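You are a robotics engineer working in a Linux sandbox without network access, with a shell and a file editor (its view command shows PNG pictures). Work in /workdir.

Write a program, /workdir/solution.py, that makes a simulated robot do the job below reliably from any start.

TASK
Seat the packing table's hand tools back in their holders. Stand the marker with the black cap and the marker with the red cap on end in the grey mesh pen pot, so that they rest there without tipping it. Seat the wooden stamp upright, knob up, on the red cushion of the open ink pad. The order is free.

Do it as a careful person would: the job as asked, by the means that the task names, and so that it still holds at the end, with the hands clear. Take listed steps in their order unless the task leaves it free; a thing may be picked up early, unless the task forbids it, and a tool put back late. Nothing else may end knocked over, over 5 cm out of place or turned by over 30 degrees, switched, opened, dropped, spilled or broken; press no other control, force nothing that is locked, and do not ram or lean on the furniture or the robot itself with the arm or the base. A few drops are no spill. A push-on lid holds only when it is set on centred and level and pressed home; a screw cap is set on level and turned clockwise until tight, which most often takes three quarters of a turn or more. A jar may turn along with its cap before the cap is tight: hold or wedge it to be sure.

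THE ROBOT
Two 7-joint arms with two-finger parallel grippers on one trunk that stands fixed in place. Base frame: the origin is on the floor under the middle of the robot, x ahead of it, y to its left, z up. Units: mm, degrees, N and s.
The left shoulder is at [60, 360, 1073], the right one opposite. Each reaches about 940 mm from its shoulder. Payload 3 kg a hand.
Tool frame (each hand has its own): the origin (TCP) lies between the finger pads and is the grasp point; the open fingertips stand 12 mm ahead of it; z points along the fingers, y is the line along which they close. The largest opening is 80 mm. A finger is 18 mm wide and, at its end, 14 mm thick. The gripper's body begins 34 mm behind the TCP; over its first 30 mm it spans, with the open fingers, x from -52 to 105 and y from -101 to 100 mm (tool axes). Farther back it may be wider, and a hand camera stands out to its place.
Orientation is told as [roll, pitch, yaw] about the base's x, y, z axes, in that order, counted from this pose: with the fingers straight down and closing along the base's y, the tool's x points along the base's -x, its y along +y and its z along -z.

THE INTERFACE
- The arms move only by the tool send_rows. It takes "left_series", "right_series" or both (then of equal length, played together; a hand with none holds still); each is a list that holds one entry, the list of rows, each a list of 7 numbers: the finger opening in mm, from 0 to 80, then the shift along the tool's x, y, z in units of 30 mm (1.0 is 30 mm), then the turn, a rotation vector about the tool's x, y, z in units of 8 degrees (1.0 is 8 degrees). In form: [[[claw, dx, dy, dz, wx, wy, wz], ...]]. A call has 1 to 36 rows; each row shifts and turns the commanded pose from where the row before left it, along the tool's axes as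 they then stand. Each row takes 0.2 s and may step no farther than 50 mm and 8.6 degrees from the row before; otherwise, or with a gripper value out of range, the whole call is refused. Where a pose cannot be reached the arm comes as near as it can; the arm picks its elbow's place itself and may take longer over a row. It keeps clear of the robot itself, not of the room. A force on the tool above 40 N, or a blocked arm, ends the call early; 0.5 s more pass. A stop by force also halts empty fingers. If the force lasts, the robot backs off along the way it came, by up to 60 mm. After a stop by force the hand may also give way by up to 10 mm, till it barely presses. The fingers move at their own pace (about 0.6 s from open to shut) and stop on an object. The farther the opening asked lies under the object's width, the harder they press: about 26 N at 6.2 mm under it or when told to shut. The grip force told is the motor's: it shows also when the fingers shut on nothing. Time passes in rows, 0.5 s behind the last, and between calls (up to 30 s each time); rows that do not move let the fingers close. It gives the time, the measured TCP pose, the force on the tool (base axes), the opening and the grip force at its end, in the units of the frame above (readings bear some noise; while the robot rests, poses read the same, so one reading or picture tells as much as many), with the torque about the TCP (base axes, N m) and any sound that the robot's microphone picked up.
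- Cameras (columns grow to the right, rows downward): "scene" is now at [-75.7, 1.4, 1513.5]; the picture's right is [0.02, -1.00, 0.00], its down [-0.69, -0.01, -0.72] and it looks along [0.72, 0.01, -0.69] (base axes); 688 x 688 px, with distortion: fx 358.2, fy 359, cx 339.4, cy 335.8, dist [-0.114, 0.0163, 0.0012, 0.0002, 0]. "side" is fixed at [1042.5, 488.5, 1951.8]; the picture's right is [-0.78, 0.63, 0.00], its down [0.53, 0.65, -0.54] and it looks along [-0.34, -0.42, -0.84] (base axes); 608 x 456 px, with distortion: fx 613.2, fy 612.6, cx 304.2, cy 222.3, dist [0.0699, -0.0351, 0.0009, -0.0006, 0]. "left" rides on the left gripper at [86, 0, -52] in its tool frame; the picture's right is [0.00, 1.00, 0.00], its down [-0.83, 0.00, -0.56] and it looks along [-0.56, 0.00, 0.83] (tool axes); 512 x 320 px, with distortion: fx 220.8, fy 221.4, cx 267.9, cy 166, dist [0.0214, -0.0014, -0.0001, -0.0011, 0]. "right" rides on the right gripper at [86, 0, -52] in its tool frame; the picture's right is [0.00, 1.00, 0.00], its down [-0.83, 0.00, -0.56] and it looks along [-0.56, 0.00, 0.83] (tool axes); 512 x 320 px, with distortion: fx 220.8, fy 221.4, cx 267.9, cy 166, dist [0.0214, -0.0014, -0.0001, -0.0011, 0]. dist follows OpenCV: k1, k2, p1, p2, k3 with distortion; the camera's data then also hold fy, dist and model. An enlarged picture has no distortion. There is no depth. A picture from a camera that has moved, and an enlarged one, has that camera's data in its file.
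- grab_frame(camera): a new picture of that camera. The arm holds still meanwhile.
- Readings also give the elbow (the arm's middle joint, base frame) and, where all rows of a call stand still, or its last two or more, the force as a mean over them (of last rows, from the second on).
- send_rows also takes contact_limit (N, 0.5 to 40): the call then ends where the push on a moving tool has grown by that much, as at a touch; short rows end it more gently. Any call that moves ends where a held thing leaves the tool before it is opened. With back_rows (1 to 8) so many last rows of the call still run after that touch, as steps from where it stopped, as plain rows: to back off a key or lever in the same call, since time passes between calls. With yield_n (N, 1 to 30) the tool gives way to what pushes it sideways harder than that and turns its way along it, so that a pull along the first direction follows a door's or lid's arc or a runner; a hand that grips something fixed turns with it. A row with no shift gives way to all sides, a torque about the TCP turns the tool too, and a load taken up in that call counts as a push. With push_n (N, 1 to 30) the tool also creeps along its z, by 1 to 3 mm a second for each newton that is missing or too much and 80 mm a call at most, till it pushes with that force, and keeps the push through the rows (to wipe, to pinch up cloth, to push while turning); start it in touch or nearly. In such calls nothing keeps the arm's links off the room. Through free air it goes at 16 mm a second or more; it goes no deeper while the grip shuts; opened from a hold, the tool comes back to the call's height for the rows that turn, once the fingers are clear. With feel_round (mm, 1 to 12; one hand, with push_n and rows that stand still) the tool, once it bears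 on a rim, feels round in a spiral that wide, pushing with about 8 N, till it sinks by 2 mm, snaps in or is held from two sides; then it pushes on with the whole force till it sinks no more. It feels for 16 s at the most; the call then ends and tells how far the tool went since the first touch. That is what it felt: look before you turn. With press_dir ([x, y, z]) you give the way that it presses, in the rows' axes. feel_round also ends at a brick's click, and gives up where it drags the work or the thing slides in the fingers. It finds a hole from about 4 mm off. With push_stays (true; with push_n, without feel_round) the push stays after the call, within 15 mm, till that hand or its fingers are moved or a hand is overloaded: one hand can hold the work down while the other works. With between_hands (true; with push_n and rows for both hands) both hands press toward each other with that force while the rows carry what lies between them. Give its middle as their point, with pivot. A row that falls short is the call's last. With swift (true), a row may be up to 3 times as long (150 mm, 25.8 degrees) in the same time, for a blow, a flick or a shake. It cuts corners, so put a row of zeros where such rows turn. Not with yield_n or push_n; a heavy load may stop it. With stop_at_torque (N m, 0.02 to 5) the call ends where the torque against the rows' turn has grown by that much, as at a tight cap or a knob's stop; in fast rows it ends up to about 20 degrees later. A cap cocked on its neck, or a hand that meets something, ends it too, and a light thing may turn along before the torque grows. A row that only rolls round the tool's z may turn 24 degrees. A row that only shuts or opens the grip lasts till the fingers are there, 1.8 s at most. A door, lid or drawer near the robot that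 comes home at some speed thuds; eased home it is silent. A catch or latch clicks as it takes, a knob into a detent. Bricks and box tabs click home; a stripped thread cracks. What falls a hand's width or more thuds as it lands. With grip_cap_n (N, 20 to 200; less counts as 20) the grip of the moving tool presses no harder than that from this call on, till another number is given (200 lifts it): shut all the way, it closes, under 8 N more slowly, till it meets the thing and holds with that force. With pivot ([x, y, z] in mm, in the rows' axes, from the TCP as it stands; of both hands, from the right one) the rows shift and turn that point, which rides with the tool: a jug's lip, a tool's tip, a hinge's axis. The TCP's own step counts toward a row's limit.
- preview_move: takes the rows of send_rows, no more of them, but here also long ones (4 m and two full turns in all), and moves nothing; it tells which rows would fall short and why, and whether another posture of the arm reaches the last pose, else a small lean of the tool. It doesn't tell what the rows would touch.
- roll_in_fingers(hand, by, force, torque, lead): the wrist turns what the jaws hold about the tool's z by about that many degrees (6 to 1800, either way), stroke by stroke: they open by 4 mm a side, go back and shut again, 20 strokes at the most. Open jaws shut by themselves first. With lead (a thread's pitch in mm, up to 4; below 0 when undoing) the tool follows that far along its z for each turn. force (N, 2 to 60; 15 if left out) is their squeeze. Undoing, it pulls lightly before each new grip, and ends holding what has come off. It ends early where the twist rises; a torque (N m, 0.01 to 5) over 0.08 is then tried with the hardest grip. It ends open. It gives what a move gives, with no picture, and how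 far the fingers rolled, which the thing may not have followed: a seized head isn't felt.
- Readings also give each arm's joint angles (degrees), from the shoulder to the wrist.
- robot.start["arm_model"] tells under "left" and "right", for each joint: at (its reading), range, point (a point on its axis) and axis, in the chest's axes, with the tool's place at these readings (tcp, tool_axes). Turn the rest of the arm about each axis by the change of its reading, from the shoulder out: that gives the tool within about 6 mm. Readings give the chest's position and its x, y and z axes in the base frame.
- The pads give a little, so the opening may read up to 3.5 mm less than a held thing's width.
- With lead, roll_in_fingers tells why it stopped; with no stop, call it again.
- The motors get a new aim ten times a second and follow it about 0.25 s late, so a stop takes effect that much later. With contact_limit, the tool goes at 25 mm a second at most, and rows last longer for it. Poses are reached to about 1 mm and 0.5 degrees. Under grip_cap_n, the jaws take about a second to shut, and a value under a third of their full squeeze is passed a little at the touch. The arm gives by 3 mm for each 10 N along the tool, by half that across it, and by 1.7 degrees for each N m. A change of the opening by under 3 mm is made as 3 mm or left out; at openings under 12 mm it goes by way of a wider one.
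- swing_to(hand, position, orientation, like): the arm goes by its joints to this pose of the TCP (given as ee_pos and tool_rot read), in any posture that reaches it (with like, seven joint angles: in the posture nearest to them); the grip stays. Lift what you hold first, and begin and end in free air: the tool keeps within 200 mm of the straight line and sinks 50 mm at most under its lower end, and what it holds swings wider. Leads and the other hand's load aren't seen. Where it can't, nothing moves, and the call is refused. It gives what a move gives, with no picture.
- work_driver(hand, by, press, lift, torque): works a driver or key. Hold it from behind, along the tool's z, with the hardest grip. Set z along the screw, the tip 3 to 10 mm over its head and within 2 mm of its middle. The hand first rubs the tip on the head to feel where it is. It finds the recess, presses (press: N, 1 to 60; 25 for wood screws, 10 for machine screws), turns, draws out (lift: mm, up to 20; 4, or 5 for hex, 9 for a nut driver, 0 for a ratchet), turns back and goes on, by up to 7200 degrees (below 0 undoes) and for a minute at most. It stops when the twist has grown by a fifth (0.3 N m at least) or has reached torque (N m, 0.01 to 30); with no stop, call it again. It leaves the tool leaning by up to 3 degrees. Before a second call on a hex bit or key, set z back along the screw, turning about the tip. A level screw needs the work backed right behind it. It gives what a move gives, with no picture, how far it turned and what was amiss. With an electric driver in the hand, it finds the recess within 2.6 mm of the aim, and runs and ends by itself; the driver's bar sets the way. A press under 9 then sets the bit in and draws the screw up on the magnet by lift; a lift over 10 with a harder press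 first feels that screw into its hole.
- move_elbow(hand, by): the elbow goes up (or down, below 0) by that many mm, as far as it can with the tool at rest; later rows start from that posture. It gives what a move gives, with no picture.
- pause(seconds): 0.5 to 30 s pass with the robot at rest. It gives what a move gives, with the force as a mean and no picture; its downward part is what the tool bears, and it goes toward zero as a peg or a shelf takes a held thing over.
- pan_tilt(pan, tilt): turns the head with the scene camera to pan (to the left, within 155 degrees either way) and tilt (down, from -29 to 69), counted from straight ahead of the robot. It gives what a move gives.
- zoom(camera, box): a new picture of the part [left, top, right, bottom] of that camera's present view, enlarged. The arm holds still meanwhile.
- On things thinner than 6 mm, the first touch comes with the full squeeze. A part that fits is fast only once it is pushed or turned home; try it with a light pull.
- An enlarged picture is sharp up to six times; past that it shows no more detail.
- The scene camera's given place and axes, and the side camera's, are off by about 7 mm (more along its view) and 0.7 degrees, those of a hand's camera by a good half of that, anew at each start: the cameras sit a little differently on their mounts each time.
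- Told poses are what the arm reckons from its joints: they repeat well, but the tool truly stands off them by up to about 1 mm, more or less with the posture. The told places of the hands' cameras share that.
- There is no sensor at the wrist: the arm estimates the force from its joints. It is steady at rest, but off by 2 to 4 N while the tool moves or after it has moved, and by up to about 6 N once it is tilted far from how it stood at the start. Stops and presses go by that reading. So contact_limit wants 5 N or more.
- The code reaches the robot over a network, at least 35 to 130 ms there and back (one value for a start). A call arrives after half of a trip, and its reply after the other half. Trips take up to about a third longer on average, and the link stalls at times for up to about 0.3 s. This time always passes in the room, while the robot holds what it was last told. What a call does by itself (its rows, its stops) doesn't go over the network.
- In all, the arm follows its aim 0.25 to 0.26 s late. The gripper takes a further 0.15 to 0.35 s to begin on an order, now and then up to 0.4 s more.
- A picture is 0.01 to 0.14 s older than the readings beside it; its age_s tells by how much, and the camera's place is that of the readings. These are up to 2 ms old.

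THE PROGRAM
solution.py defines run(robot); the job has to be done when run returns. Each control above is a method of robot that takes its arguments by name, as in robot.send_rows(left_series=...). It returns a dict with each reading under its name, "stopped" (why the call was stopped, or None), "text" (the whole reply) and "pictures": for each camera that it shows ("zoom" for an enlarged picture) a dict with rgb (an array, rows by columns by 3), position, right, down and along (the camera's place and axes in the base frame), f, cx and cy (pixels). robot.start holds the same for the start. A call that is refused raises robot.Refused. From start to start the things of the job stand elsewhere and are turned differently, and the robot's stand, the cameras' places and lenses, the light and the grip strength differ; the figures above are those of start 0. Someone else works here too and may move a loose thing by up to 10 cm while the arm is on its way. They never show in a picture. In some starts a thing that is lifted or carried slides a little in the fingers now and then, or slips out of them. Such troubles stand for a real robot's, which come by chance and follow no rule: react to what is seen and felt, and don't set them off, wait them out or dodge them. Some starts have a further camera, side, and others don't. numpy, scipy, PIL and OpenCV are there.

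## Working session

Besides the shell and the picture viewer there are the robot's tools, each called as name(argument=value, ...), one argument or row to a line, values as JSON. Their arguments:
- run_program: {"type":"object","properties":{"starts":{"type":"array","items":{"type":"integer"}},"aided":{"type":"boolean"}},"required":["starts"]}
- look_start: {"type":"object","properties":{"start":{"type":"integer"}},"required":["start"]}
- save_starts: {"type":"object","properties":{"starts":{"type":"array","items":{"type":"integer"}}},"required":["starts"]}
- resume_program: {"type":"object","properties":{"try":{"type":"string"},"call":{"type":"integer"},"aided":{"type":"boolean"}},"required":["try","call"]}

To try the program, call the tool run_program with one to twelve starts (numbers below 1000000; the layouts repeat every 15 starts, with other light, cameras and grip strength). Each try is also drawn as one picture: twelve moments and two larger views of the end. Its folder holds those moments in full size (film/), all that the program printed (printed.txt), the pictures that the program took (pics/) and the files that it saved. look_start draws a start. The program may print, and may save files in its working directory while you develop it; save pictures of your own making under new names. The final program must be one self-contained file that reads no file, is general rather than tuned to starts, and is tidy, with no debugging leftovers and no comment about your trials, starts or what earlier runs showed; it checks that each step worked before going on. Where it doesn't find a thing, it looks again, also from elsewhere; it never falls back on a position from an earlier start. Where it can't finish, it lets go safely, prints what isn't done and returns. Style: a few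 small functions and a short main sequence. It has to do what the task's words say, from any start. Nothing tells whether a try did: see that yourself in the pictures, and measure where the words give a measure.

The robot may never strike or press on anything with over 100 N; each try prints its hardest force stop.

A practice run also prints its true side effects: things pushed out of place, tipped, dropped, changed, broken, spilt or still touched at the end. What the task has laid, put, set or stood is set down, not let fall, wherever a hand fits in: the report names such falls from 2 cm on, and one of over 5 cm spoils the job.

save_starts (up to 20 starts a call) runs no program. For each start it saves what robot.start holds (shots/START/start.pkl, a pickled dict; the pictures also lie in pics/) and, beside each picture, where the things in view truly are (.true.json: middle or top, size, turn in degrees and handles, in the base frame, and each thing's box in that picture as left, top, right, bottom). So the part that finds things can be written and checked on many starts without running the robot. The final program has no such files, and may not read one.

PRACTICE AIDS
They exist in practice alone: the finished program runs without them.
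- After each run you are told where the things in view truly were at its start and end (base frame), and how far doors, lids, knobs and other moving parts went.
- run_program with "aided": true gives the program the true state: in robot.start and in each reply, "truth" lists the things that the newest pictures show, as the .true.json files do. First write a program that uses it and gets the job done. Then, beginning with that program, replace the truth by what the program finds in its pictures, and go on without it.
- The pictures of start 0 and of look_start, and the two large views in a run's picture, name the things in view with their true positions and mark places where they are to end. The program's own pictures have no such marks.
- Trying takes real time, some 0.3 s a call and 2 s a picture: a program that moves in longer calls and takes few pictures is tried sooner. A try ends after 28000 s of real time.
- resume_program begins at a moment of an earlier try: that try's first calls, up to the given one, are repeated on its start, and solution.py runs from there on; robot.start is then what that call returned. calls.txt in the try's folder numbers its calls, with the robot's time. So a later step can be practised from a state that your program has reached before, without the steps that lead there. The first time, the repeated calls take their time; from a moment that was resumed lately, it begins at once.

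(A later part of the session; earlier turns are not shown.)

View /workdir/dev/a.png

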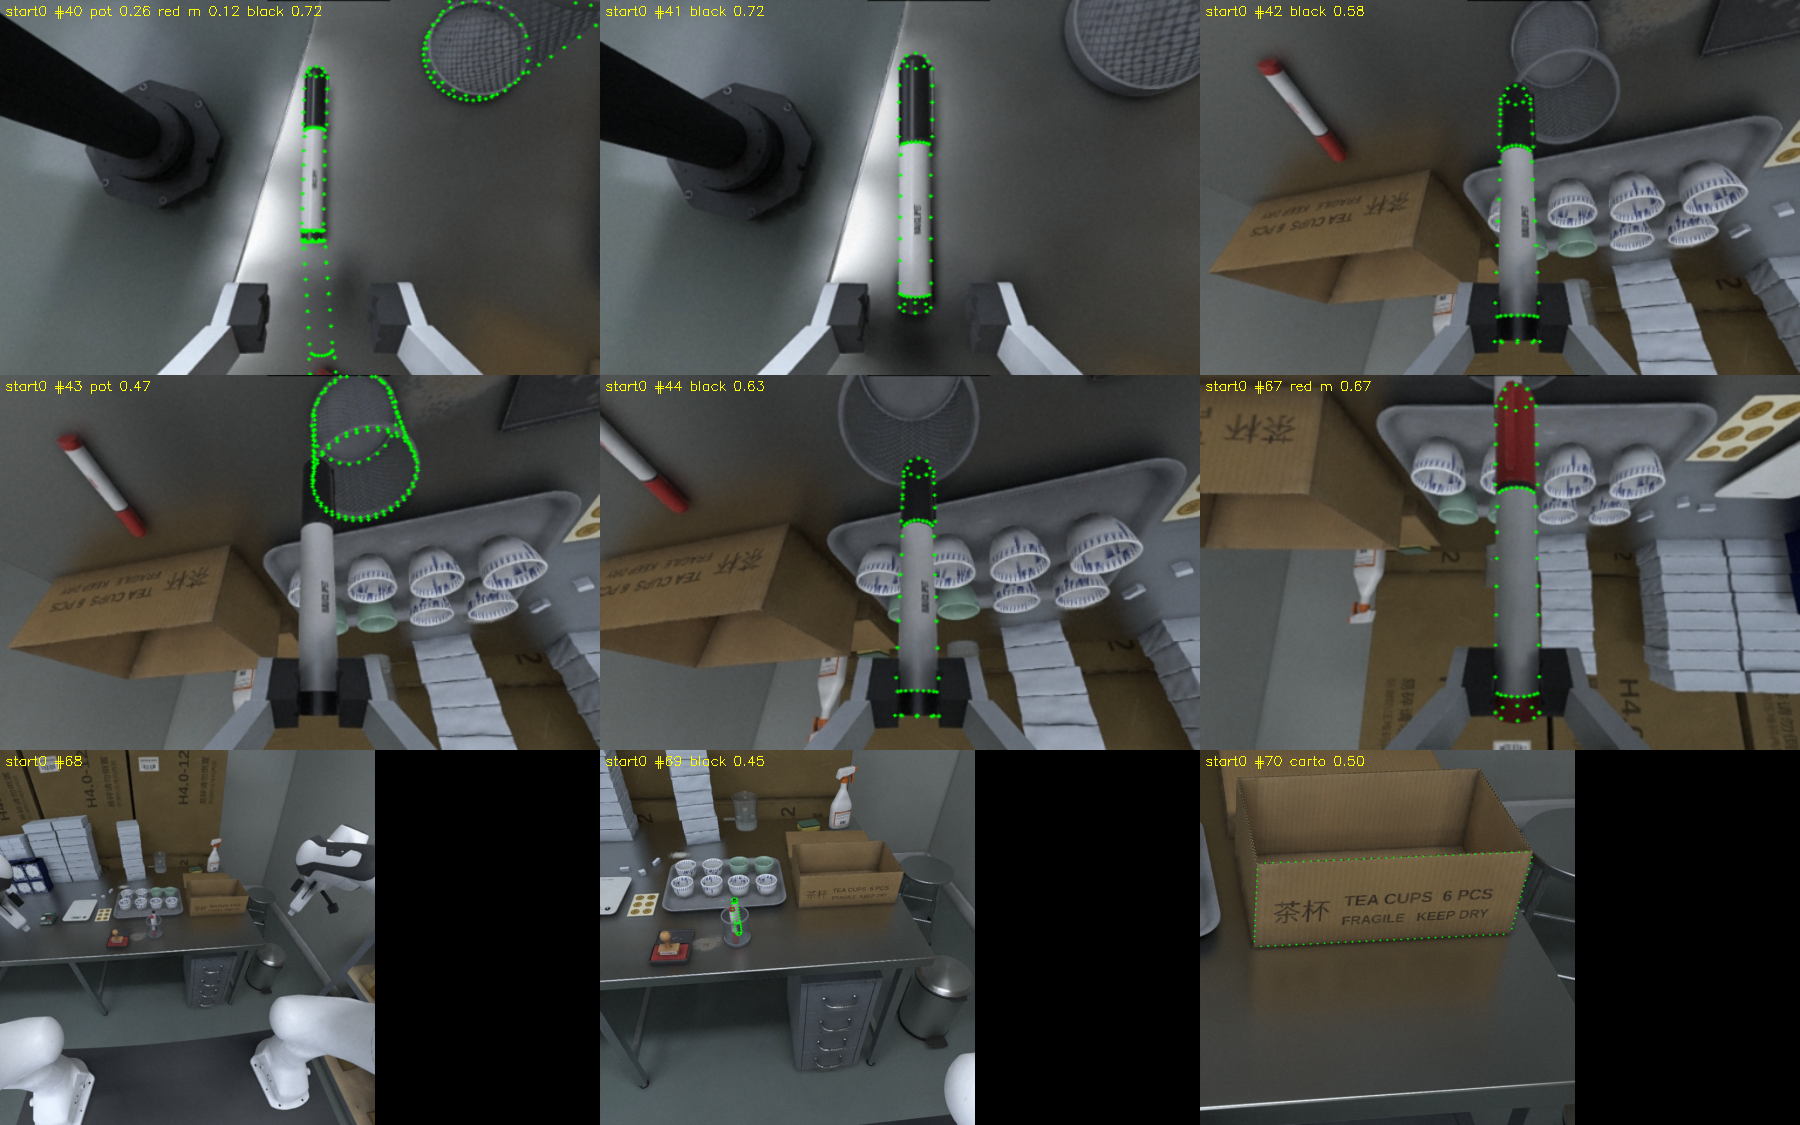

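```bash
cd /workdir && cat src/a_head.py src/b_see.py
```

```text
"""Stand both markers in the pen pot and seat the stamp on the ink pad.

Poses are 4x4 matrices in the base frame, in mm. Things are found by fitting their known shapes
to camera pictures. A thing that no single grip can take to its holder is first laid down at a
handier spot. After every move, good or bad, the table is surveyed anew.
"""
import functools
import itertools

import cv2
import numpy as np
from scipy.optimize import least_squares
from scipy.spatial.transform import Rotation
from scipy.special import expit

TABLE = 760.0
POT_RADIUS, POT_FLOOR, POT_RIM = 40.0, 4.0, 98.0
CUSHION, CUSHION_TOP = (48.0, 29.0), 14.0       # half length and width; height
PAD = (55.0, 36.0)                              # half length and width; its lid lies beside it, along y
MARKER_HALF, MARKER_RADIUS = 67.5, 9.0          # a marker's z runs from its middle to its cap
BLOCK, BLOCK_TOP = (28.7, 16.0), 20.6           # the stamp's z runs from its face to its knob
KNOB, KNOB_RADIUS, STAMP_TOP = 64.0, 14.3, 75.5
CARTON = (221.0, 351.0, 130.0)                  # its origin is the middle of its front foot line
MARKERS = ("red marker", "black marker")
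THINGS = ("carton", "pad", "pot", "stamp", *MARKERS)
HOLDER = {"red marker": "pot", "black marker": "pot", "stamp": "pad"}

SIDE = {"left": 1, "right": -1}
FINGERS_DOWN = np.diag([-1.0, 1.0, -1.0, 1.0])
TRAVEL = TABLE + 270                            # an empty hand clears everything at this height
FAINT, SURE = 0.3, 0.48                         # how well a shape must match a picture
RELAY = 3.0                                     # the planning cost of putting a thing down on the way


class Trouble(Exception):
    """A step did not go as planned."""


# ---------------------------------------------------------------- geometry

def stack(*columns):
    return np.stack(np.broadcast_arrays(*columns), -1).astype(float)


def grid(*axes):
    return np.array(list(itertools.product(*axes)), float)


def batches(items, size):
    return np.array_split(items, len(items) // size + 1)


def without(world, name):
    return {other: pose for other, pose in world.items() if other != name}


def dot(a, b):
    return np.einsum("...i,...i", a, b)


def unit(v):
    return v / np.sqrt(dot(v, v) + 1e-18)[..., None]


def heading(v):
    return np.degrees(np.arctan2(v[..., 1], v[..., 0]))


def shift(x=0, y=0, z=0):
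    offset = stack(x, y, z)
    poses = np.tile(np.eye(4), offset.shape[:-1] + (1, 1))
    poses[..., :3, 3] = offset
    return poses


def turn(x=0, y=0, z=0):
    """Poses turned by these rotation vectors, in degrees."""
    vectors = stack(x, y, z)
    poses = np.tile(np.eye(4), (vectors.size // 3, 1, 1))
    poses[:, :3, :3] = Rotation.from_rotvec(vectors.reshape(-1, 3), degrees=True).as_matrix()
    return poses.reshape(*vectors.shape[:-1], 4, 4)


def apply(poses, points):
    return np.asarray(points, float) @ np.swapaxes(poses[..., :3, :3], -1, -2) + poses[..., None, :3, 3]


def distance(poses, other):
    return np.linalg.norm(poses[..., :2, 3] - other[..., :2, 3], axis=-1)


def ring(radius, z, count=24):
    angles = np.arange(count) * 2 * np.pi / count
    return stack(radius * np.cos(angles), radius * np.sin(angles), z)


def slant(poses):
    """The angle between the poses' z and the vertical, either way up."""
    return np.degrees(np.arccos(np.minimum(abs(poses[..., 2, 2]), 1)))


def middle_of(name, pose):
    return pose[:3, 3] + pose[:3, 2] * {"stamp": STAMP_TOP / 2, "pot": POT_RIM / 2}.get(name, 0)


def shoulder(hand):
    return np.array([60.0, 360.0 * SIDE[hand], 1073.0])


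def easy_yaw(hand, tools):
    """The tool's yaw at which the wrist is in the middle of its range."""
    return heading(tools[..., :3, 3] - shoulder(hand)) - 45 * SIDE[hand]


def to_coords(hand, tools):
    """Tool poses as [x, y, z, tilt about x, tilt about y, yaw], with the yaw that the wrist can make."""
    up = -tools[..., :3, 2]
    tilt = unit(stack(-up[..., 1], up[..., 0])) * np.degrees(np.arccos(np.clip(up[..., 2:], -1, 1)))
    yaw = heading((turn(-tilt[..., 0], -tilt[..., 1]) @ tools @ FINGERS_DOWN)[..., :3, 0])
    middle = easy_yaw(hand, tools)
    return np.concatenate([tools[..., :3, 3], tilt, stack(middle + (yaw - middle + 180) % 360 - 180)], -1)


def to_pose(coords):
    x, y, z, tilt_x, tilt_y, yaw = np.moveaxis(coords, -1, 0)
    return shift(x, y, z) @ turn(tilt_x, tilt_y) @ turn(z=yaw) @ FINGERS_DOWN


def at_height(coords, z):
    return np.array([*coords[:2], z, *coords[3:]])


def between(start, end, mm, degrees):
    """Tool coordinates from start to end, in steps no longer than mm and degrees."""
    leg = end - start
    size = max(np.linalg.norm(leg[:3]) / mm, (np.linalg.norm(leg[3:5]) + abs(leg[5])) / degrees)
    return np.linspace(start, end, int(size) + 2)


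# ---------------------------------------------------------------- arms

class Arm:
    def __init__(self, robot, hand):
        self.robot, self.hand, self.state, self.claw = robot, hand, robot.start, 80.0

    @property
    def pose(self):
        roll, pitch, yaw = self.state[self.hand + "_tool_rot"]
        return shift(*self.state[self.hand + "_ee_pos"]) @ turn(z=yaw) @ turn(y=pitch) @ turn(roll) @ FINGERS_DOWN

    @property
    def coords(self):
        return to_coords(self.hand, self.pose)

    @property
    def holding(self):
        return self.claw == 0 and self.state[self.hand + "_gripper_width"] > 10

    def rows(self, way, mm, degrees):
        """Rows along straight legs through these tool coordinates."""
        legs = [between(a, b, mm, degrees)[1:] for a, b in itertools.pairwise([self.coords, *way])]
        poses = to_pose(np.vstack([self.coords, *legs]))
        steps = np.linalg.inv(poses[:-1]) @ poses[1:]
        turns = Rotation.from_matrix(steps[:, :3, :3]).as_rotvec(degrees=True)
        return np.column_stack([np.full(len(steps), self.claw), steps[:, :3, 3] / 30, turns / 8]).tolist()

    def send(self, rows, **options):
        """Play the rows; tell why they were stopped, if they were."""
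        for first in range(0, len(rows), 36):
            self.state = self.robot.send_rows(**{self.hand + "_series": [rows[first:first + 36]]}, **options)
            if self.state["stopped"]:
                return self.state["stopped"]
        return None

    def reaches(self, way):
        rows = self.rows(way, 400, 30)
        return len(rows) <= 36 and "fall short" not in self.robot.preview_move(**{self.hand + "_series": [rows]})["text"]

    def move(self, *way):
        stopped = self.send(self.rows(way, 35, 7))
        if stopped or abs(self.coords - way[-1]).max() > 8:
            raise Trouble(f"the {self.hand} arm did not get there: {stopped or 'out of reach'}")

    def lower(self, end, beyond, force):
        """Line up over these coordinates and feel the way down to them, or a little beyond, till a touch."""
        self.move(at_height(end, self.coords[2]))
        self.send(self.rows([at_height(end, end[2] - beyond)], 15, 4), contact_limit=force)
        if self.coords[2] > end[2] + 5 + beyond / 2 or np.linalg.norm(self.coords[:2] - end[:2]) > 8:
            raise Trouble(f"the {self.hand} hand was stopped on its way down")

    def grip(self, claw):
        self.claw = claw
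        self.send([[claw, 0, 0, 0, 0, 0, 0]])

    def park(self, y=470):
        """Rise and go to a rest from which the hand's camera overlooks the table."""
        self.send(self.rows([at_height(self.coords, max(self.coords[2], TRAVEL))], 35, 7))
        self.grip(80)
        rest = [430, y * SIDE[self.hand], 1130]
        try:
            self.state = self.robot.swing_to(hand=self.hand, position=rest, orientation=[0, -12, -40 * SIDE[self.hand]],
                                             like=[-18, -30, 0, 142, 0, 60, -58])
        except self.robot.Refused:
            self.send(self.rows([[*rest, 0, 0, -40 * SIDE[self.hand]]], 35, 7))


# ---------------------------------------------------------------- shapes as seen
# A probe is a point on an edge: its place, its surface normal, the edge's direction, the range of
# cosines between normal and line of sight in which it shows, and the way that the colour changes
# from its outer to its inner side (all zero where that depends on the background).

ANY, LIGHT, DARK = np.zeros(3), np.array([0, 1.0, 0]), np.array([-1.0, 0, 0])
RED, BROWN = np.array([1.0, -1, 0]), np.array([1.0, 1, -1.8])


def probes(points, normals, tangents, window, colour):
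    return np.hstack([np.broadcast_to(part, (len(points), np.shape(part)[-1]))
                      for part in (points, normals, tangents, window, colour)])


def outline(profile, colour):
    """Probes on the outline of a turned shape with this profile of (radius, z)."""
    normals = unit(np.gradient(np.array(profile, float), axis=0)[:, ::-1] * [1, -1])
    return np.vstack([probes(ring(*point, 18), ring(*normal, 18), ANY, (-0.174, 0.174), colour)
                      for point, normal in zip(profile, normals)])


def band(radius, z, colour, least=0.2, count=24):
    """Probes round a turned shape; their inner side is the upper one."""
    outward = ring(1, 0, count)
    return probes(ring(radius, z, count), outward, np.cross([0, 0, 1], outward), (least, 1), colour)


def border(corners, normal, colour, step):
    """Probes along a line through these corners; their inner side is on its left."""
    return np.vstack([probes(np.linspace(a, b, int(np.linalg.norm(b - a) / step) + 3)[1:-1], normal, unit(b - a), (0.05, 1), colour)
                      for a, b in itertools.pairwise(corners)])


def face(pose, x, y, colour, step):
    """Probes round a rectangle of these half sizes that faces along the pose's z."""
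    return border(apply(pose, stack([x, x, -x, -x, x], [-y, y, y, -y, -y], 0)), pose[:3, 2], colour, step)


def marker_probes(cap):
    return np.vstack([outline(stack(8.3, np.linspace(-55, 13, 7)), ANY), outline(stack(9.3, np.linspace(23, 62, 5)), cap),
                      band(8.3, -60, LIGHT), band(8.3, 18, -LIGHT), band(8, -MARKER_HALF, ANY, -1, 8), band(7, MARKER_HALF, ANY, -1, 8)])


def stamp_probes(colour):
    (x, y), z = BLOCK, (BLOCK_TOP - 5.5) / 2
    block = shift(z=BLOCK_TOP - z)
    handle = [(7.6, 27), (6.4, 33), (6.2, 39), (7.2, 45), (9.4, 51), (12.5, 57), (14.3, 63), (14.2, 69), (11.6, 74)]
    return np.vstack([outline(handle, colour), band(10.5, STAMP_TOP, ANY, -1, 7), face(block @ shift(z=z), x, y, colour, 14)]
                     + [face(block @ turn(z=a) @ shift(x) @ turn(y=90), z, y, colour, 14) for a in (0, 180)]
                     + [face(block @ turn(z=a) @ shift(y=y) @ turn(-90), x, z, colour, 14) for a in (0, 180)])


FINGER = stack([-9, -9, 9, 9, 9], [42, 48, 48, 48, 41], [-6, -6, -6, 9, 9])
PROBES = {
    "fingers": np.vstack([border(pad, (1, 0, 0), DARK, 1) for pad in (FINGER, FINGER[::-1] * [1, -1, 1])]),
    "red marker": marker_probes(RED),
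    "black marker": marker_probes(DARK),
    "stamp": np.vstack([stamp_probes(BROWN), stamp_probes(ANY)]),
    "pot": np.vstack([outline(stack(39.5, np.linspace(10, 90, 10)), ANY), band(POT_RADIUS, 0, ANY, 0, 48),
                      band(POT_RADIUS, POT_RIM, ANY, -1, 36), band(POT_RADIUS, POT_RIM - 4, ANY, -1, 36), band(41, 8, ANY, -1, 24)]),
    "pad": np.vstack([face(shift(z=CUSHION_TOP), *np.add(CUSHION, 1.5), RED, 4), face(shift(0, 72, 6), 55, 36, ANY, 12)]),
    "carton": face(shift(z=CARTON[2] / 2) @ turn(y=-90), CARTON[2] / 2, CARTON[1] / 2, BROWN, 10),
}
PAINT = {       # colours at heights along a thing's z
    "red marker": [((-45, -20, 5), LIGHT), ((30, 55), RED)],
    "black marker": [((-45, -20, 5), LIGHT), ((30, 55), DARK / 2)],
    "stamp": [((12, KNOB), BROWN + LIGHT / 2)],
    "pad": [((CUSHION_TOP,), RED)],
}
RESTS = {       # the ways in which a thing can rest
    "red marker": shift(z=MARKER_RADIUS) @ turn(y=90),
    "black marker": shift(z=MARKER_RADIUS) @ turn(y=90),
    "stamp": np.array([np.eye(4), shift(z=BLOCK[1]) @ turn(91), shift(z=34) @ turn(y=108)]),
}


# ---------------------------------------------------------------- fitting shapes to pictures

def project(picture, points):
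    """The pixels at which the picture shows these points."""
    seen = (points - picture["position"]) @ np.transpose([picture["right"], picture["down"], picture["along"]])
    flat = seen[..., :2] / np.maximum(seen[..., 2:], 1)
    k1, k2 = picture.get("dist", (0, 0))[:2]
    r2 = np.minimum((flat ** 2).sum(-1, keepdims=True), 3)
    return flat * (1 + k1 * r2 + k2 * r2 ** 2) * picture["f"] + [picture["cx"], picture["cy"]]


def sample(image, pixels):
    """The image's values at these pixels; zero outside it."""
    rows = np.resize(pixels.astype(np.float32), (len(pixels) // 1000 + 1, 1000, 2))
    return cv2.remap(image, rows, None, cv2.INTER_LINEAR).reshape(-1, image.shape[2])[:len(pixels)]


def slopes(picture, blur):
    """The steps in each colour's logarithm across and down the picture, at this blur in pixels."""
    smooth = cv2.GaussianBlur(picture["log"], (0, 0), blur)
    return [cv2.Sobel(smooth, -1, *way, scale=np.hypot(blur, 0.7) / 3.2) for way in ((1, 0), (0, 1))]


def match(picture, steps, model, poses):
    """How well the picture's edges agree with the probes at each pose: 1 at best, 0 by chance."""
    points, normals, tangents, windows, colours = np.split(model, [3, 6, 9, 11], 1)
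    places, turned = apply(poses, points), np.swapaxes(poses[:, :3, :3], 1, 2)
    sights = picture["position"] - places
    facing = dot(normals @ turned, sights) / np.sqrt(dot(sights, sights))
    which, probe = shown = np.nonzero((facing >= windows[:, 0]) & (facing <= windows[:, 1]))
    outward = np.cross((tangents @ turned)[shown], sights[shown]) + (normals * ~tangents.any(1)[:, None] @ turned)[shown]
    x, y = unit(outward @ np.transpose([picture["right"], picture["down"]])).T[..., None]
    pixels = project(picture, places[shown])
    right, down = (sample(step, pixels) for step in steps)
    across, along, colour = right * x + down * y, right * y - down * x, colours[probe]
    signed = colours.any(1)[probe]
    across = np.where(signed, -dot(across, colour), np.sqrt(dot(across, across) / 2))
    along = np.where(signed, dot(along, colour), np.sqrt(dot(along, along) / 2))
    agree = np.where(signed, across, across - along) / np.sqrt(across ** 2 + np.where(signed, 6, 1) * along ** 2 + 0.02)
    return np.bincount(which, agree, len(poses)) / np.maximum(np.bincount(which, None, len(poses)), 1)


def scale(picture, pose):
    """Pixels to the mm at this pose."""
    return picture["f"] / np.linalg.norm(pose[:3, 3] - picture["position"])


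def colours_at(picture, image, poses, z):
    """The image's mean value at these heights along each pose's z."""
    return np.mean([sample(image, project(picture, poses[:, :3, 3] + height * poses[:, :3, 2])) for height in z], 0)


def capped(picture, name, poses):
    """Near 1 at the poses where a marker shows a dark cap of its own colour against a light barrel, else near 0."""
    cap = colours_at(picture, picture["log"], poses, range(26, 60, 8)) - colours_at(picture, picture["log"], poses, range(-50, 12, 10))
    return expit(-10 * (cap @ LIGHT + 0.25)) * expit((20 if name == "red marker" else -20) * (cap @ RED - 0.2))


def fit(picture, name, guesses, spread, about=None, pull=0.0):
    """The best match of the thing near these guesses, and its pose.

    A guess may shift and turn by the spread, about itself or in the frame about, at a cost of pull for each mm or degree.
    """
    random = np.random.default_rng(0)
    guesses = np.reshape(guesses, (-1, 4, 4))
    starts = np.resize(guesses, (max(len(guesses), 2000), 4, 4))
    frames = shift(*starts[:, :3, 3].T) if about is None else np.broadcast_to(about, starts.shape)
    starts = np.linalg.inv(frames) @ starts
    moves, brood = random.uniform(-1, 1, (len(starts), 6)) * spread, 1
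    moves[:len(guesses)] = 0
    for blur, keep in zip((3.5, 3.5, 3, 2.5, 2, 1.5, 1, 1, 0.8, 0.8), (80, 50, 30, 16, 8, 4, 2, 1, 1, 1)):
        steps = slopes(picture, max(blur * min(scale(picture, guesses[0]), 1.4), 0.8))
        poses = frames @ shift(*moves.T[:3]) @ turn(*moves.T[3:]) @ starts
        scores = np.concatenate([match(picture, steps, PROBES[name], batch) for batch in batches(poses, 300)])
        if name in MARKERS and about is None:
            scores *= capped(picture, name, poses)
        scores -= pull * np.linalg.norm(moves, axis=1)
        fittest = scores.reshape(-1, brood).argmax(1) + np.arange(0, len(scores), brood)
        brood = 200 // keep + 10
        parents = np.repeat(fittest[np.argsort(-scores[fittest])[:keep]], brood)
        jitter = random.normal(0, 1.5 * blur, (len(parents), 6)) * (np.arange(len(parents)) % brood / brood)[:, None]
        frames, starts, moves = frames[parents], starts[parents], np.clip(moves[parents] + jitter, np.negative(spread), spread)
    return scores.max(), poses[scores.argmax()]


def resting(name, world, near):
    """Random poses in which the thing might rest on the table, on the pad or in the pot: near that pose, or anywhere."""
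    random = np.random.default_rng(0)
    if near is not None:
        origin, low, high, count = shift(*near[:2, 3], TABLE), (-115, -115), (115, 115), 40000
    elif name == "carton":
        origin, low, high, count = shift(z=TABLE), (700, -520), (1050, -140), 5000
    else:
        origin, low, high, count = world["carton"], (-320, -260), (0, 760), 200000
    x, y, yaw = random.uniform((*low, 0), (*high, 360 * (name not in ("carton", "pot"))), (count, 3)).T
    poses = origin @ shift(x, y) @ turn(z=yaw) @ np.resize(RESTS.get(name, np.eye(4)), (count, 4, 4))
    if name in HOLDER and "pad" in world:
        over_pad = (abs(apply(np.linalg.inv(world["pad"]), poses[:, :3, 3])[:, :2]) < PAD).all(1)
        poses[over_pad, 2, 3] += CUSHION_TOP
    if name in MARKERS and "pot" in world:
        foot, top = random.uniform(-29, 29, (2, 2, 20000))
        lean = np.degrees(np.arctan((top - foot) / (POT_RIM - POT_FLOOR)))
        inside = shift(*foot, POT_FLOOR) @ turn(-lean[1], lean[0]) @ shift(z=MARKER_HALF) @ turn(np.resize((0, 180), 20000))
        poses = np.vstack([poses, world["pot"] @ inside[np.maximum(np.hypot(*foot), np.hypot(*top)) < 30]])
    return poses


def locate(picture, name, world, near=None):
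    """The best match of the thing at rest, near that pose or anywhere, and its pose."""
    poses = resting(name, world, near)
    size = int(70 * scale(picture, poses[0])) + 1
    contrast = picture["log"] - cv2.blur(picture["log"], (size, size))
    hints = sum((colours_at(picture, contrast, poses, z) @ paint for z, paint in PAINT.get(name, ())), np.zeros(len(poses)))
    guesses = poses[np.argsort(-hints, kind="stable")[:5000 if near is None else 2500]]
    if near is not None:
        x, y, yaw = grid(range(-15, 16, 5), range(-15, 16, 5), (0,) if name in ("carton", "pot") else (-8, 0, 8)).T
        guesses = np.vstack([shift(*near[:3, 3]) @ shift(x, y) @ turn(z=yaw) @ shift(*-near[:3, 3]) @ near, guesses])
    return fit(picture, name, guesses, (14, 14, 0, 0, 0, {"carton": 2, "pot": 0}.get(name, 20)))


# ---------------------------------------------------------------- cameras

def corrected(picture, fix):
    """The picture with its camera shifted and turned by this fix, in its own axes."""
    axes = np.array([picture["right"], picture["down"], picture["along"]])
    right, down, along = turn(*fix[3:])[:3, :3].T @ axes
    return dict(picture, position=picture["position"] + fix[:3] @ axes, right=right, down=down, along=along)


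class Eyes:
    """The cameras, each corrected for the way it sits on its mount."""

    def __init__(self, robot):
        self.robot, self.fixes = robot, {camera: np.zeros(6) for camera in ("scene", *SIDE)}

    def develop(self, camera, picture):
        return corrected(dict(picture, camera=camera, log=np.log(picture["rgb"].astype(np.float32) + 12)), self.fixes[camera])

    def frame(self, camera):
        return self.develop(camera, self.robot.grab_frame(camera=camera)["pictures"][camera])

    def zoom(self, frame, point, radius):
        """An enlarged picture of what lies within the radius of this point."""
        size, half = np.array(frame["rgb"].shape[1::-1]), radius * scale(frame, shift(*point))
        middle = np.clip(project(frame, np.asarray(point)), 0, size)
        box = np.clip([middle - half, middle + half], 0, size).ravel().tolist()
        return self.develop(frame["camera"], self.robot.zoom(camera=frame["camera"], box=box)["pictures"]["zoom"])

    def calibrate(self, frame, seen, true, error):
        """Correct the frame's camera, to which these true points seem to be at the seen ones, give or take the error."""
        def misfit(fix):
            pixels = project(corrected(frame, fix), true) - project(frame, seen)
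            return np.append(pixels / scale(frame, shift(*seen[0])) / error, fix / [7, 7, 7, 0.7, 0.7, 0.7])
        self.fixes[frame["camera"]] += least_squares(misfit, np.zeros(6), loss="soft_l1").x


def calibrate_hand(eyes, arm):
    """Correct a hand's camera by where it shows the open fingers."""
    frame, corners = eyes.frame(arm.hand), np.vstack([FINGER, FINGER * [1, -1, 1]])
    score, seen = fit(frame, "fingers", arm.pose, (16, 16, 16, 0, 0, 0), arm.pose)
    if score > SURE:
        eyes.calibrate(frame, apply(seen, corners), apply(arm.pose, corners), 0.3)


def calibrate_head(eyes, world):
    """Correct the head's camera by where the nearer hands' cameras show the things that it found."""
    frames, seen, true = {hand: eyes.frame(hand) for hand in SIDE}, [], []
    for name, pose in without(world, "carton").items():
        picture = eyes.zoom(frames["left" if pose[1, 3] > 0 else "right"], middle_of(name, pose), 110)
        score, found = fit(picture, name, pose, (50, 50, 0, 0, 0, 4))
        if score > SURE:
            seen.append(pose[:3, 3])
            true.append(found[:3, 3])
    if seen:
        eyes.calibrate(eyes.frame("scene"), np.array(seen), np.array(true), 2.5)


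def sightings(eyes, view, name, world, last):
    """Matches of the thing in enlarged pictures: where it last was, then where the camera's overview suggests."""
    frame, overview = view
    for near in (last, None):
        if near is None:
            near = locate(overview, name, world)[1]
        yield locate(eyes.zoom(frame, middle_of(name, near), 250 if name == "carton" else 130), name, world, near)


def survey(eyes, before):
    """Find all things anew, each with one camera after another till it shows clearly."""
    @functools.cache
    def view(camera):
        frame = eyes.frame(camera)
        return frame, eyes.zoom(frame, (720, -100, TABLE), 560)

    world = {}
    for name in THINGS:
        best = (FAINT, None)
        for sighting in (s for camera in eyes.fixes for s in sightings(eyes, view(camera), name, world, before.get(name))):
            best = max(best, sighting, key=lambda s: s[0])
            if best[0] > SURE:
                break
        if best[1] is not None:
            world[name] = best[1]
        elif name == "carton":
            break
    return world


def look(eyes, arm, world, name, reach):
    """Refresh the thing, and its neighbours within reach, from the hand's camera; it must be where it was."""
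    picture, expected = eyes.frame(arm.hand), world[name]
    for other, pose in without(world, "carton").items():
        if distance(pose, expected) <= reach:
            score, seen = locate(picture, other, world, pose)
            if score > (FAINT if other == name else SURE):
                world[other] = seen @ turn(z=180) if other == "stamp" and seen[:3, 0] @ pose[:3, 0] < 0 else seen
            elif other == name:
                raise Trouble(f"the {name} is out of sight")
    if distance(world[name], expected) > 20 or abs(world[name] - expected)[:3, :3].max() > 0.3:
        raise Trouble(f"the {name} has been moved")


def in_hand(eyes, arm, name, held):
    """The held thing's pose in the tool's frame; it may have slid and swung between the fingers."""
    pivot = held[:3, 3] - held[:3, 2] * (held[:3, 3] @ held[:3, 2])
    about = arm.pose @ shift(*pivot) @ turn(y=np.degrees(np.arctan2(held[0, 2], held[2, 2])))
    spread = (4, 2, 6, 5, 30, 10) if name == "stamp" else (3, 2, 20, 4, 30, 0)
    return np.linalg.inv(arm.pose) @ fit(eyes.frame(arm.hand), name, arm.pose @ held, spread, about, 0.003)[1]
```

```bash
cd /workdir && cat src/c_plan.py src/d_steps.py src/z_dev.py; cat dev/make.sh; ls dev; ls
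```

```text
# ---------------------------------------------------------------- room and reach

def parts(name):
    """A thing's bulk as a list of (points in its own frame, radius round them)."""
    if name in MARKERS:
        return [(grid([0], [0], np.linspace(z - 20, z + 20, 4)), MARKER_RADIUS + 1) for z in (-40, 0, 40)]
    if name == "stamp":
        return [(grid([-BLOCK[0], 0, BLOCK[0]], [-BLOCK[1], BLOCK[1]], [2, BLOCK_TOP]), 2),
                (grid([0], [0], [BLOCK_TOP + 10, KNOB]), KNOB_RADIUS + 2)]
    if name == "pot":
        return [(grid([0], [0], [POT_RIM - POT_RADIUS - 7]), POT_RADIUS + 7)]
    if name == "pad":
        return [(grid([-PAD[0], PAD[0]], [-PAD[1], 3 * PAD[1]], [10]), 2)]
    return [(grid([0, CARTON[0]], [-CARTON[1] / 2, CARTON[1] / 2], [CARTON[2]]), 5),
            (grid([0, 400], [0, 1200], [8]), 0), (grid([45, 400], [0, 1200], [70]), 0)]     # the tray and its cups


def body_points(name):
    return np.vstack([(points[:, None] + ring(radius, 0, 4)).reshape(-1, 3) for points, radius in parts(name)])


def opening(name):
    return 38.0 if name in MARKERS else 52.0


def hand_points(name):
    """Points on the hand that is opened for this thing, on its camera and wherever its wrist may be."""
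    inner, across = opening(name) / 2, np.linspace(-103, 103, 9)
    return np.vstack([grid([-9, 9], [-inner - 14, -inner, inner, inner + 14], [12, -4]),
                      grid([-11, 11], [-inner - 24, inner + 24], [-20]), grid([-20, 0, 20], across, [-34]),
                      grid([-28, 28], across, [-70, -110]), grid([-52], [-17, 17], [-45, -82]),
                      grid([55, 80, 105], [-15, 15], [-43, -75]), grid([-37, 37], [-90, -45, 45], [-115]), ring(140, -172, 28)])


def gaps(points, world):
    """For each part of the things, taken as solid down to the table: how far the points lie beside it and above it."""
    for name, pose in world.items():
        for corners, radius in parts(name):
            corners = apply(pose, corners)
            middle, size, angle = cv2.minAreaRect(corners[:, :2].astype(np.float32))
            x, y = (np.maximum(abs(points @ axis - axis[:2] @ middle) - side / 2, 0) for axis, side in zip(turn(z=-angle)[:2, :3], size))
            yield name, np.sqrt(x * x + y * y) - radius, points[..., 2] - corners[:, 2].max() - radius


def crowding(poses, points, world):
    """A cost for how near the points come to the things at each pose; infinite at a touch, unless it only nudges a marker."""
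    costs = []
    for batch in batches(poses, 200):
        placed, room = apply(batch, points), np.full(len(batch), 60.0)
        for name, beside, above in gaps(placed, world):
            gap = np.maximum(beside, 2 * above).min(-1)
            room = np.minimum(room, np.maximum(gap, 3.1 + gap / 10) if name in MARKERS else gap)
        costs.append(np.where((room > 2) & (placed[..., 2].min(-1) > TABLE - 1), 25 / np.maximum(room, 2), np.inf))
    return np.concatenate(costs)


def strain(hand, tools):
    """A cost for the arm's stretch, the wrist's bend and twist and the tool's tilt; infinite out of reach."""
    coords, along = to_coords(hand, tools), tools[..., :3, 2]
    back = shoulder(hand) - tools[..., :3, 3] + 207 * along
    inward = unit(back - dot(back, along)[..., None] * along)
    reach = 88 * inward - back                                          # from the shoulder to the wrist
    stretch, ahead = np.linalg.norm(reach, axis=-1), unit(reach)
    fold = np.arccos(np.minimum((stretch ** 2 + 47624) / (785.6 * stretch), 1))[..., None] + 0.21
    forearm = ahead * np.cos(fold) - unit([0, 0, 1] - ahead * ahead[..., 2:]) * np.sin(fold)
    bend = np.degrees(np.arcsin(np.clip(dot(forearm, inward), -1, 1)))
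    twist = abs(coords[..., 5] - easy_yaw(hand, tools))
    tilt = np.linalg.norm(coords[..., 3:5], axis=-1)
    excess = np.maximum(stack(stretch - 660, bend - 10, twist - 125), 0) @ [1 / 25, 1 / 4, 1 / 15]
    return np.where((stretch < 708) & (bend < 21) & (twist < 160) & (tilt < 62), excess + (tilt / 45) ** 4 / 2, np.inf)


def effort(hands, name, tools, others):
    """For each of the hands, the cost of being at these poses."""
    costs = np.array([strain(hand, tools) for hand in hands])
    possible = np.isfinite(costs).any(0)
    costs[:, possible] += crowding(tools[possible], hand_points(name), others)
    return costs


def route(hand, start, end, points, others):
    """A low way from above the start to above the end, round tall things if it can, that keeps these points clear."""
    line, swerves = between(start, end, 25, 5), np.array([0, -40, 40, -80, 80, -120, 120, -160])
    ways, index = np.tile(line, (len(swerves), 1, 1)), np.arange(len(line))
    ways[..., 0] += np.outer(swerves, np.sin(np.pi * index / index[-1]))
    ways[:, 1:-1, 2] = TABLE
    placed = apply(to_pose(ways), points)
    lifts = [np.where(beside < 25, 20 - above, 0) for _, beside, above in gaps(placed, others)]
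    needed = ways[..., 2] + np.max([TABLE + 25 - placed[..., 2], *lifts], (0, -1))
    ways[..., 2] = (needed[:, None] - 20 * np.maximum(abs(index - index[:, None]) - 1, 0)).max(-1)
    overhang = np.maximum(others["carton"][0, 3] - 230 - ways[..., 0], 0)
    costs = (ways[..., 2] + 3 * overhang + 10 * np.minimum(strain(hand, to_pose(ways)), 99)).sum(1) + abs(swerves) * 1.5
    return ways[costs.argmin()]


# ---------------------------------------------------------------- planning

def in_holder(name, world):
    if name not in world or HOLDER[name] not in world:
        return False
    pose = np.linalg.inv(world[HOLDER[name]]) @ world[name]
    if name == "stamp":
        corners = apply(pose, grid([-BLOCK[0], BLOCK[0]], [-BLOCK[1], BLOCK[1]], [0]))
        return slant(pose) < 12 and (abs(corners[:, :2]) < CUSHION).all()
    return slant(pose) < 45 and distance(pose, np.eye(4)) < POT_RADIUS


def grips(name):
    """Tool poses in the thing's own frame, leaning off its axis so that the camera faces its free end."""
    if name == "stamp":
        side, lean = grid(range(0, 360, 15), (0, 15, 30, 45, 50, 90)).T
        return shift(z=KNOB) @ turn(z=side) @ turn(y=-lean) @ FINGERS_DOWN @ shift(z=-1)
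    flip, spot, lean = np.vstack([grid((0, 180), (49, 56), (45, 50, 55)), grid((0, 180), (-49, -25, 0, 25, 49), (70, 90))]).T
    fingertips = 12 * np.sin(np.radians(lean)) + 9 * np.cos(np.radians(lean))
    return turn(flip) @ shift(MARKER_RADIUS - fingertips - 1, 0, spot) @ turn(y=-lean) @ FINGERS_DOWN


def seats(name, others):
    """The poses in which the thing sits in its holder, and the cost of each."""
    if name == "stamp":
        askew, flip = grid((0, -6, 6, -12, 12), (0, 180)).T
        return others["pad"] @ shift(z=CUSHION_TOP) @ turn(z=askew + flip), (askew / 10) ** 2
    slot, lean, spin, flip = grid(range(0, 360, 30), (0, 10, 18), range(0, 360, 15), (0, 180)).T
    poses = (shift(*others["pot"][:3, 3]) @ turn(z=slot) @ shift(16, 0, POT_FLOOR) @ turn(y=-lean)
             @ shift(z=MARKER_HALF) @ turn(z=spin) @ turn(flip))
    mates = {mate: others[mate] for mate in MARKERS if in_holder(mate, others)}
    far_side = 1 - np.cos(np.radians(slot))         # the first marker leaves the near side to the second
    return poses, lean / 6 + (crowding(poses, body_points(name), mates) / 3 if mates else far_side)


def spots(name, others):
    """Free poses on the table in which the thing can wait between two moves, and the cost of each."""
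    rests = np.reshape(RESTS[name], (-1, 4, 4))
    x, y, spin, rest = grid(range(-210, -50, 36), range(-240, 241, 40), range(0, 360, 30), range(len(rests))).T
    poses = shift(others["carton"][0, 3] + x, y, TABLE) @ turn(z=spin) @ rests[rest.astype(int)]
    costs = crowding(shift(z=2) @ poses, body_points(name), others)
    return poses[costs < 1.2], (costs + abs(x + 140) / 100 + 2 * (rest > 0))[costs < 1.2]


def viewpoint(name, place, aside=0):
    """Tool coordinates above a seat, drawn back and aside, from which the hand's camera sees the holder."""
    back, upright, height = (0.7, 0.6, POT_RIM) if name in MARKERS else (1.3, 0, CUSHION_TOP)
    x, y, _ = np.moveaxis(aside * to_pose(place)[..., :3, 1], -1, 0)
    tilt_x, tilt_y = place[..., 3], place[..., 4]
    return place + stack(x + back * tilt_y, y - back * tilt_x, height + 30, -upright * tilt_x, -upright * tilt_y, 0)


def transfers(name, world, failed):
    """Ways to move the thing in one grip, to its holder or to a spot on the way there, best first."""
    others, holds = without(world, name), grips(name)
    (goals, goal_costs), (stops, stop_costs) = seats(name, others), spots(name, others)
    picks, places = world[name] @ holds, np.vstack([goals, stops]) @ holds[:, None]
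    taking = effort(SIDE, name, picks, others) + sum(4 * (abs(picks - pick) < [0.2, 0.2, 0.2, 15]).all((1, 2)) for pick in failed)
    placing = effort(SIDE, name, places, others)                        # by hand, grip and target
    ends = np.array([to_coords(hand, places) for hand in SIDE])
    placing[..., :len(goals)] += [strain(hand, to_pose(viewpoint(name, end[:, :len(goals)]))) / 2 for hand, end in zip(SIDE, ends)]
    onward = np.append(goal_costs, np.full(len(stops), np.inf))
    for _ in range(3):
        regrip = (placing + (placing + onward).min(2, keepdims=True)).min((0, 1))
        onward[len(goals):] = RELAY + stop_costs + regrip[len(goals):]
    travel = abs(ends - [to_coords(hand, picks)[:, None] for hand in SIDE]) @ [0.001, 0.001, 0, 0, 0, 0.003]
    costs = taking[..., None] + travel + placing + onward
    for index in np.argsort(costs, None)[:np.isfinite(costs).sum()]:
        hand, hold, target = np.unravel_index(index, costs.shape)
        yield list(SIDE)[hand], holds[hold], places[hold, target], target < len(goals)


def plan(arms, name, world, failed):
    """The best transfer of the thing that an arm can follow, as (arm, grip, place, whether it ends in the holder)."""
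    tried = []
    for hand, grip, place, final in transfers(name, world, failed):
        start, end = to_coords(hand, world[name] @ grip), to_coords(hand, place)
        trial = np.append(start, end)
        if not any((abs(trial - other) < 12).all() for other in tried):
            via = [viewpoint(name, end)] if final else []
            if arms[hand].reaches([at_height(start, TRAVEL), start, *via, at_height(end, end[2] + 120), end]):
                return arms[hand], grip, end, final
            tried.append(trial)
        if len(tried) == 30:
            break
    return None


def next_step(arms, world, failed):
    """The next thing to move and its plan: a marker beside the pad, else the stamp, else the marker nearer to the pot."""
    def urgency(name):
        to_pad, to_pot = (distance(world[name], world.get(holder, np.eye(4))) for holder in ("pad", "pot"))
        return (170, 0) if name == "stamp" else (min(to_pad, 171), to_pot)

    todo = [name for name, holder in HOLDER.items() if name in world and holder in world and not in_holder(name, world)]
    return next(((name, *step) for name in sorted(todo, key=urgency) if (step := plan(arms, name, world, failed))), None)


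# ---------------------------------------------------------------- handling

def take(eyes, arm, name, world, grip):
    """Look at the thing from ever closer and grip it; return its pose in the tool's frame."""
    arm.claw = opening(name)
    tool = world[name] @ grip
    pick = to_coords(arm.hand, tool)
    hover = np.append(middle_of(name, world[name]) - 140 * tool[:3, 2], pick[3:])
    hover[2] = route(arm.hand, pick, hover, hand_points(name), world)[:, 2].max()
    arm.move(at_height(hover, TRAVEL), hover)
    for height, reach in ((40, 220), (0, 0)):
        look(eyes, arm, world, name, reach)
        tool = world[name] @ grip
        if np.isinf(crowding(tool[None], hand_points(name), without(world, name))):
            raise Trouble(f"there is no room for the hand at the {name}")
        arm.lower(to_coords(arm.hand, shift(z=height) @ tool), 0, 8)
    held = np.linalg.inv(arm.pose) @ world[name]
    arm.grip(0)
    if not arm.holding:
        raise Trouble(f"the fingers missed the {name}")
    return held


def choose_place(arm, name, others, held, near, final):
    """The best tool coordinates, like the near ones, that bring the held thing to a seat or to a free spot."""
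    targets, costs = (seats if final else spots)(name, others)
    places = targets @ np.linalg.inv(held)
    coords = to_coords(arm.hand, places)
    costs = costs + effort([arm.hand], name, shift(z=3) @ places, others)[0] + abs(coords - near) @ [0.02, 0.02, 0, 0.03, 0.03, 0.03]
    if not np.isfinite(costs).any():
        raise Trouble(f"there is no place for the {name} as it is held")
    return coords[costs.argmin()]


def carry(arm, name, others, held, end):
    """Take the held thing to above these tool coordinates."""
    arm.move(*route(arm.hand, arm.coords, end, np.vstack([hand_points(name), apply(held, body_points(name))]), others))
    if not arm.holding:
        raise Trouble(f"the {name} slipped out")


def deliver(eyes, arm, name, others, held, place, final):
    """Carry the held thing over, check how it is held and where its holder is, and set it down."""
    place = choose_place(arm, name, others, held, place, final)
    if final:
        views = np.array([viewpoint(name, place, aside) for aside in (-45, 45)])
        costs = strain(arm.hand, to_pose(views)) + distance(to_pose(views), arm.pose) / 100
        carry(arm, name, others, held, views[costs.argmin()])
        held[:] = in_hand(eyes, arm, name, held)
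        look(eyes, arm, others, HOLDER[name], 60)
        place = choose_place(arm, name, others, held, place, final)
    carry(arm, name, others, held, place)
    if final or name == "stamp":
        held[:] = in_hand(eyes, arm, name, held)
        place = choose_place(arm, name, others, held, place, final)
        carry(arm, name, others, held, place)
    arm.lower(place, 15, 6)


def put(eyes, arm, name, world, held, place, final):
    """Set the held thing down at its place, or else on a free spot, and let go."""
    others = without(world, name)
    for to_holder in (final, final, final, False, False):
        try:
            deliver(eyes, arm, name, others, held, place, to_holder)
            break
        except Trouble as trouble:
            arm.grip(0)
            if not arm.holding:
                raise Trouble(f"the {name} slipped out") from trouble
            print(f"Setting the {name} down anew: {trouble}")
    else:
        arm.send(arm.rows([at_height(arm.coords, TABLE)], 15, 4), contact_limit=6)
    world.update(others, **{name: arm.pose @ held})
    arm.grip(opening(name))


def transfer(eyes, world, failed, name, arm, grip, place, final):
    """Take the thing and put it down; a grip that failed is noted. The arm ends parked."""
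    pick = world[name] @ grip
    try:
        put(eyes, arm, name, world, take(eyes, arm, name, world, grip), place, final)
    except Trouble as trouble:
        print(f"Looking again: {trouble}")
        failed.append(pick)
    arm.park()


def examine(eyes, arms, before):
    """Survey the table; if a thing is missing, once more with the hands' cameras elsewhere."""
    world = survey(eyes, before)
    if len(world) < len(THINGS):
        for arm in arms.values():
            arm.park(250)
        world = {**survey(eyes, {**before, **world}), **world}
        for arm in arms.values():
            arm.park()
    return world


def run(robot):
    arms, eyes, failed = {hand: Arm(robot, hand) for hand in SIDE}, Eyes(robot), []
    robot.pan_tilt(pan=-5, tilt=43)
    for arm in arms.values():
        arm.park()
        calibrate_hand(eyes, arm)
    world = survey(eyes, {})
    calibrate_head(eyes, world)
    world = examine(eyes, arms, world)
    for _ in range(16):
        step = next_step(arms, world, failed)
        if not step:
            break
        transfer(eyes, world, failed, *step)
        world = examine(eyes, arms, world)
    undone = [f"the {name} is not seen in the {holder}" for name, holder in HOLDER.items() if not in_holder(name, world)]
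    print("Not done: " + "; ".join(undone) if undone else "Done: both markers stand in the pot and the stamp sits on the pad.")


# ---------------------------------------------------------------- DEV ONLY
import pickle, time, builtins
np.set_printoptions(suppress=True, linewidth=200, precision=0)
REC, DEV = [], {"truth": [], "t0": time.time()}
LOGF = open("log.txt", "w")
def LOG(*a):
    builtins.print(*a, file=LOGF, flush=True)
def print(*a):
    LOG("PRINT", *a); builtins.print(*a)

class Spy:
    def __init__(self, robot): self._r = robot
    def __getattr__(self, k):
        f = getattr(self._r, k)
        if k in ("start", "Refused"): return f
        def g(**kw):
            r = f(**kw)
            DEV["last"] = r
            if r.get("truth"): DEV["truth"] = r["truth"]
            if k == "preview_move" and "fall short" in r["text"]: LOG("  preview", r["text"][:200].replace("\n", " "))
            if k in ("send_rows", "swing_to"):
                h = kw.get("hand") or ("left" if "left_series" in kw else "right")
                LOG("  ", k, h, len(kw.get(h + "_series", [[]])[0]), kw.get("contact_limit", ""), "t", r["time_s"], r[h + "_ee_pos"], r[h + "_tool_rot"], "w", r[h + "_gripper_width"],
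                    np.array(r[h + "_joint angles"]), (r["stopped"] or "")[:90], r.get("sound") or "")
            return r
        return g

_develop = Eyes.develop
def develop(self, camera, picture):
    p = _develop(self, camera, picture)
    q = {k: v for k, v in p.items() if k != "log"}; q["rgb"] = cv2.imencode(".jpg", p["rgb"], [1, 97, cv2.IMWRITE_JPEG_SAMPLING_FACTOR, cv2.IMWRITE_JPEG_SAMPLING_FACTOR_444])[1]
    p["id"] = len(REC); REC.append(dict(picture=q, camera=camera, truth=DEV["last"].get("truth", []), fits=[], time=DEV["last"].get("time_s")))
    return p
Eyes.develop = develop

_fit = fit
def fit(picture, name, guesses, spread, about=None, pull=0.0):
    score, pose = _fit(picture, name, guesses, spread, about, pull)
    r = REC[picture["id"]]; r["fits"].append(dict(name=name, score=score, pose=pose, guess=np.reshape(guesses, (-1, 4, 4))[0], about=about))
    key = {"pot": "pen pot", "pad": "ink pad", "stamp": "inspection stamp", "red marker": "marker pen", "black marker": "marker pen"}.get(name)
    ts = [np.array(t.get("top", t.get("centre"))) for t in r["truth"] if t["name"] == key and ("top" if name == "pad" else "centre") in t]
    mid = middle_of(name, pose) + ([0, 0, 14] if name == "pad" else 0)
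    err = min((mid - t for t in ts), key=np.linalg.norm) if ts else ""
    LOG(f"    fit #{picture['id']} {picture['camera']} f={picture['f']:.0f} {name}{' HELD' if about is not None else ''} {score:.2f}", mid, f"slant {slant(pose):.0f}", "err", err)
    return score, pose

_transfer = transfer
def transfer(eyes, world, failed, name, arm, grip, place, final):
    print("STEP", name, arm.hand, "final" if final else "relay", to_coords(arm.hand, world[name] @ grip), place)
    _transfer(eyes, world, failed, name, arm, grip, place, final)
_survey = survey
def survey(eyes, before):
    w = _survey(eyes, before); LOG("SURVEY", {k: (middle_of(k, v).round().tolist(), round(slant(v))) for k, v in w.items()}, "real", round(time.time() - DEV["t0"]))
    return w
_run = run
def run(robot):
    try:
        _run(Spy(robot))
    finally:
        pickle.dump(REC, open("rec.pkl", "wb"))
cd /workdir
if [ "$1" = final ]; then cat src/[a-d]_*.py > solution.py; else cat src/[a-d]_*.py src/z_dev.py > solution.py; fi
python -m py_compile solution.py && wc solution.py; rm -rf __pycache__
a.png
aided_007.py
b.png
base.py
c.png
cal.pkl
cal.py
dims.py
explore1.py
hand.py
held.pkl
held_set.py
layouts.py
lib.py
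m0.png
m12.png
m18.png
m6.png
make.sh
old
pics.py
pl.py
rec.py
sheet.py
summ.py
t1.py
t10.py
t2.py
t3.py
t4.py
t5.py
t6.py
t7.py
t8.py
t9.py
v.py
dev
pics
runs
shots
solution.py
src
start0
```

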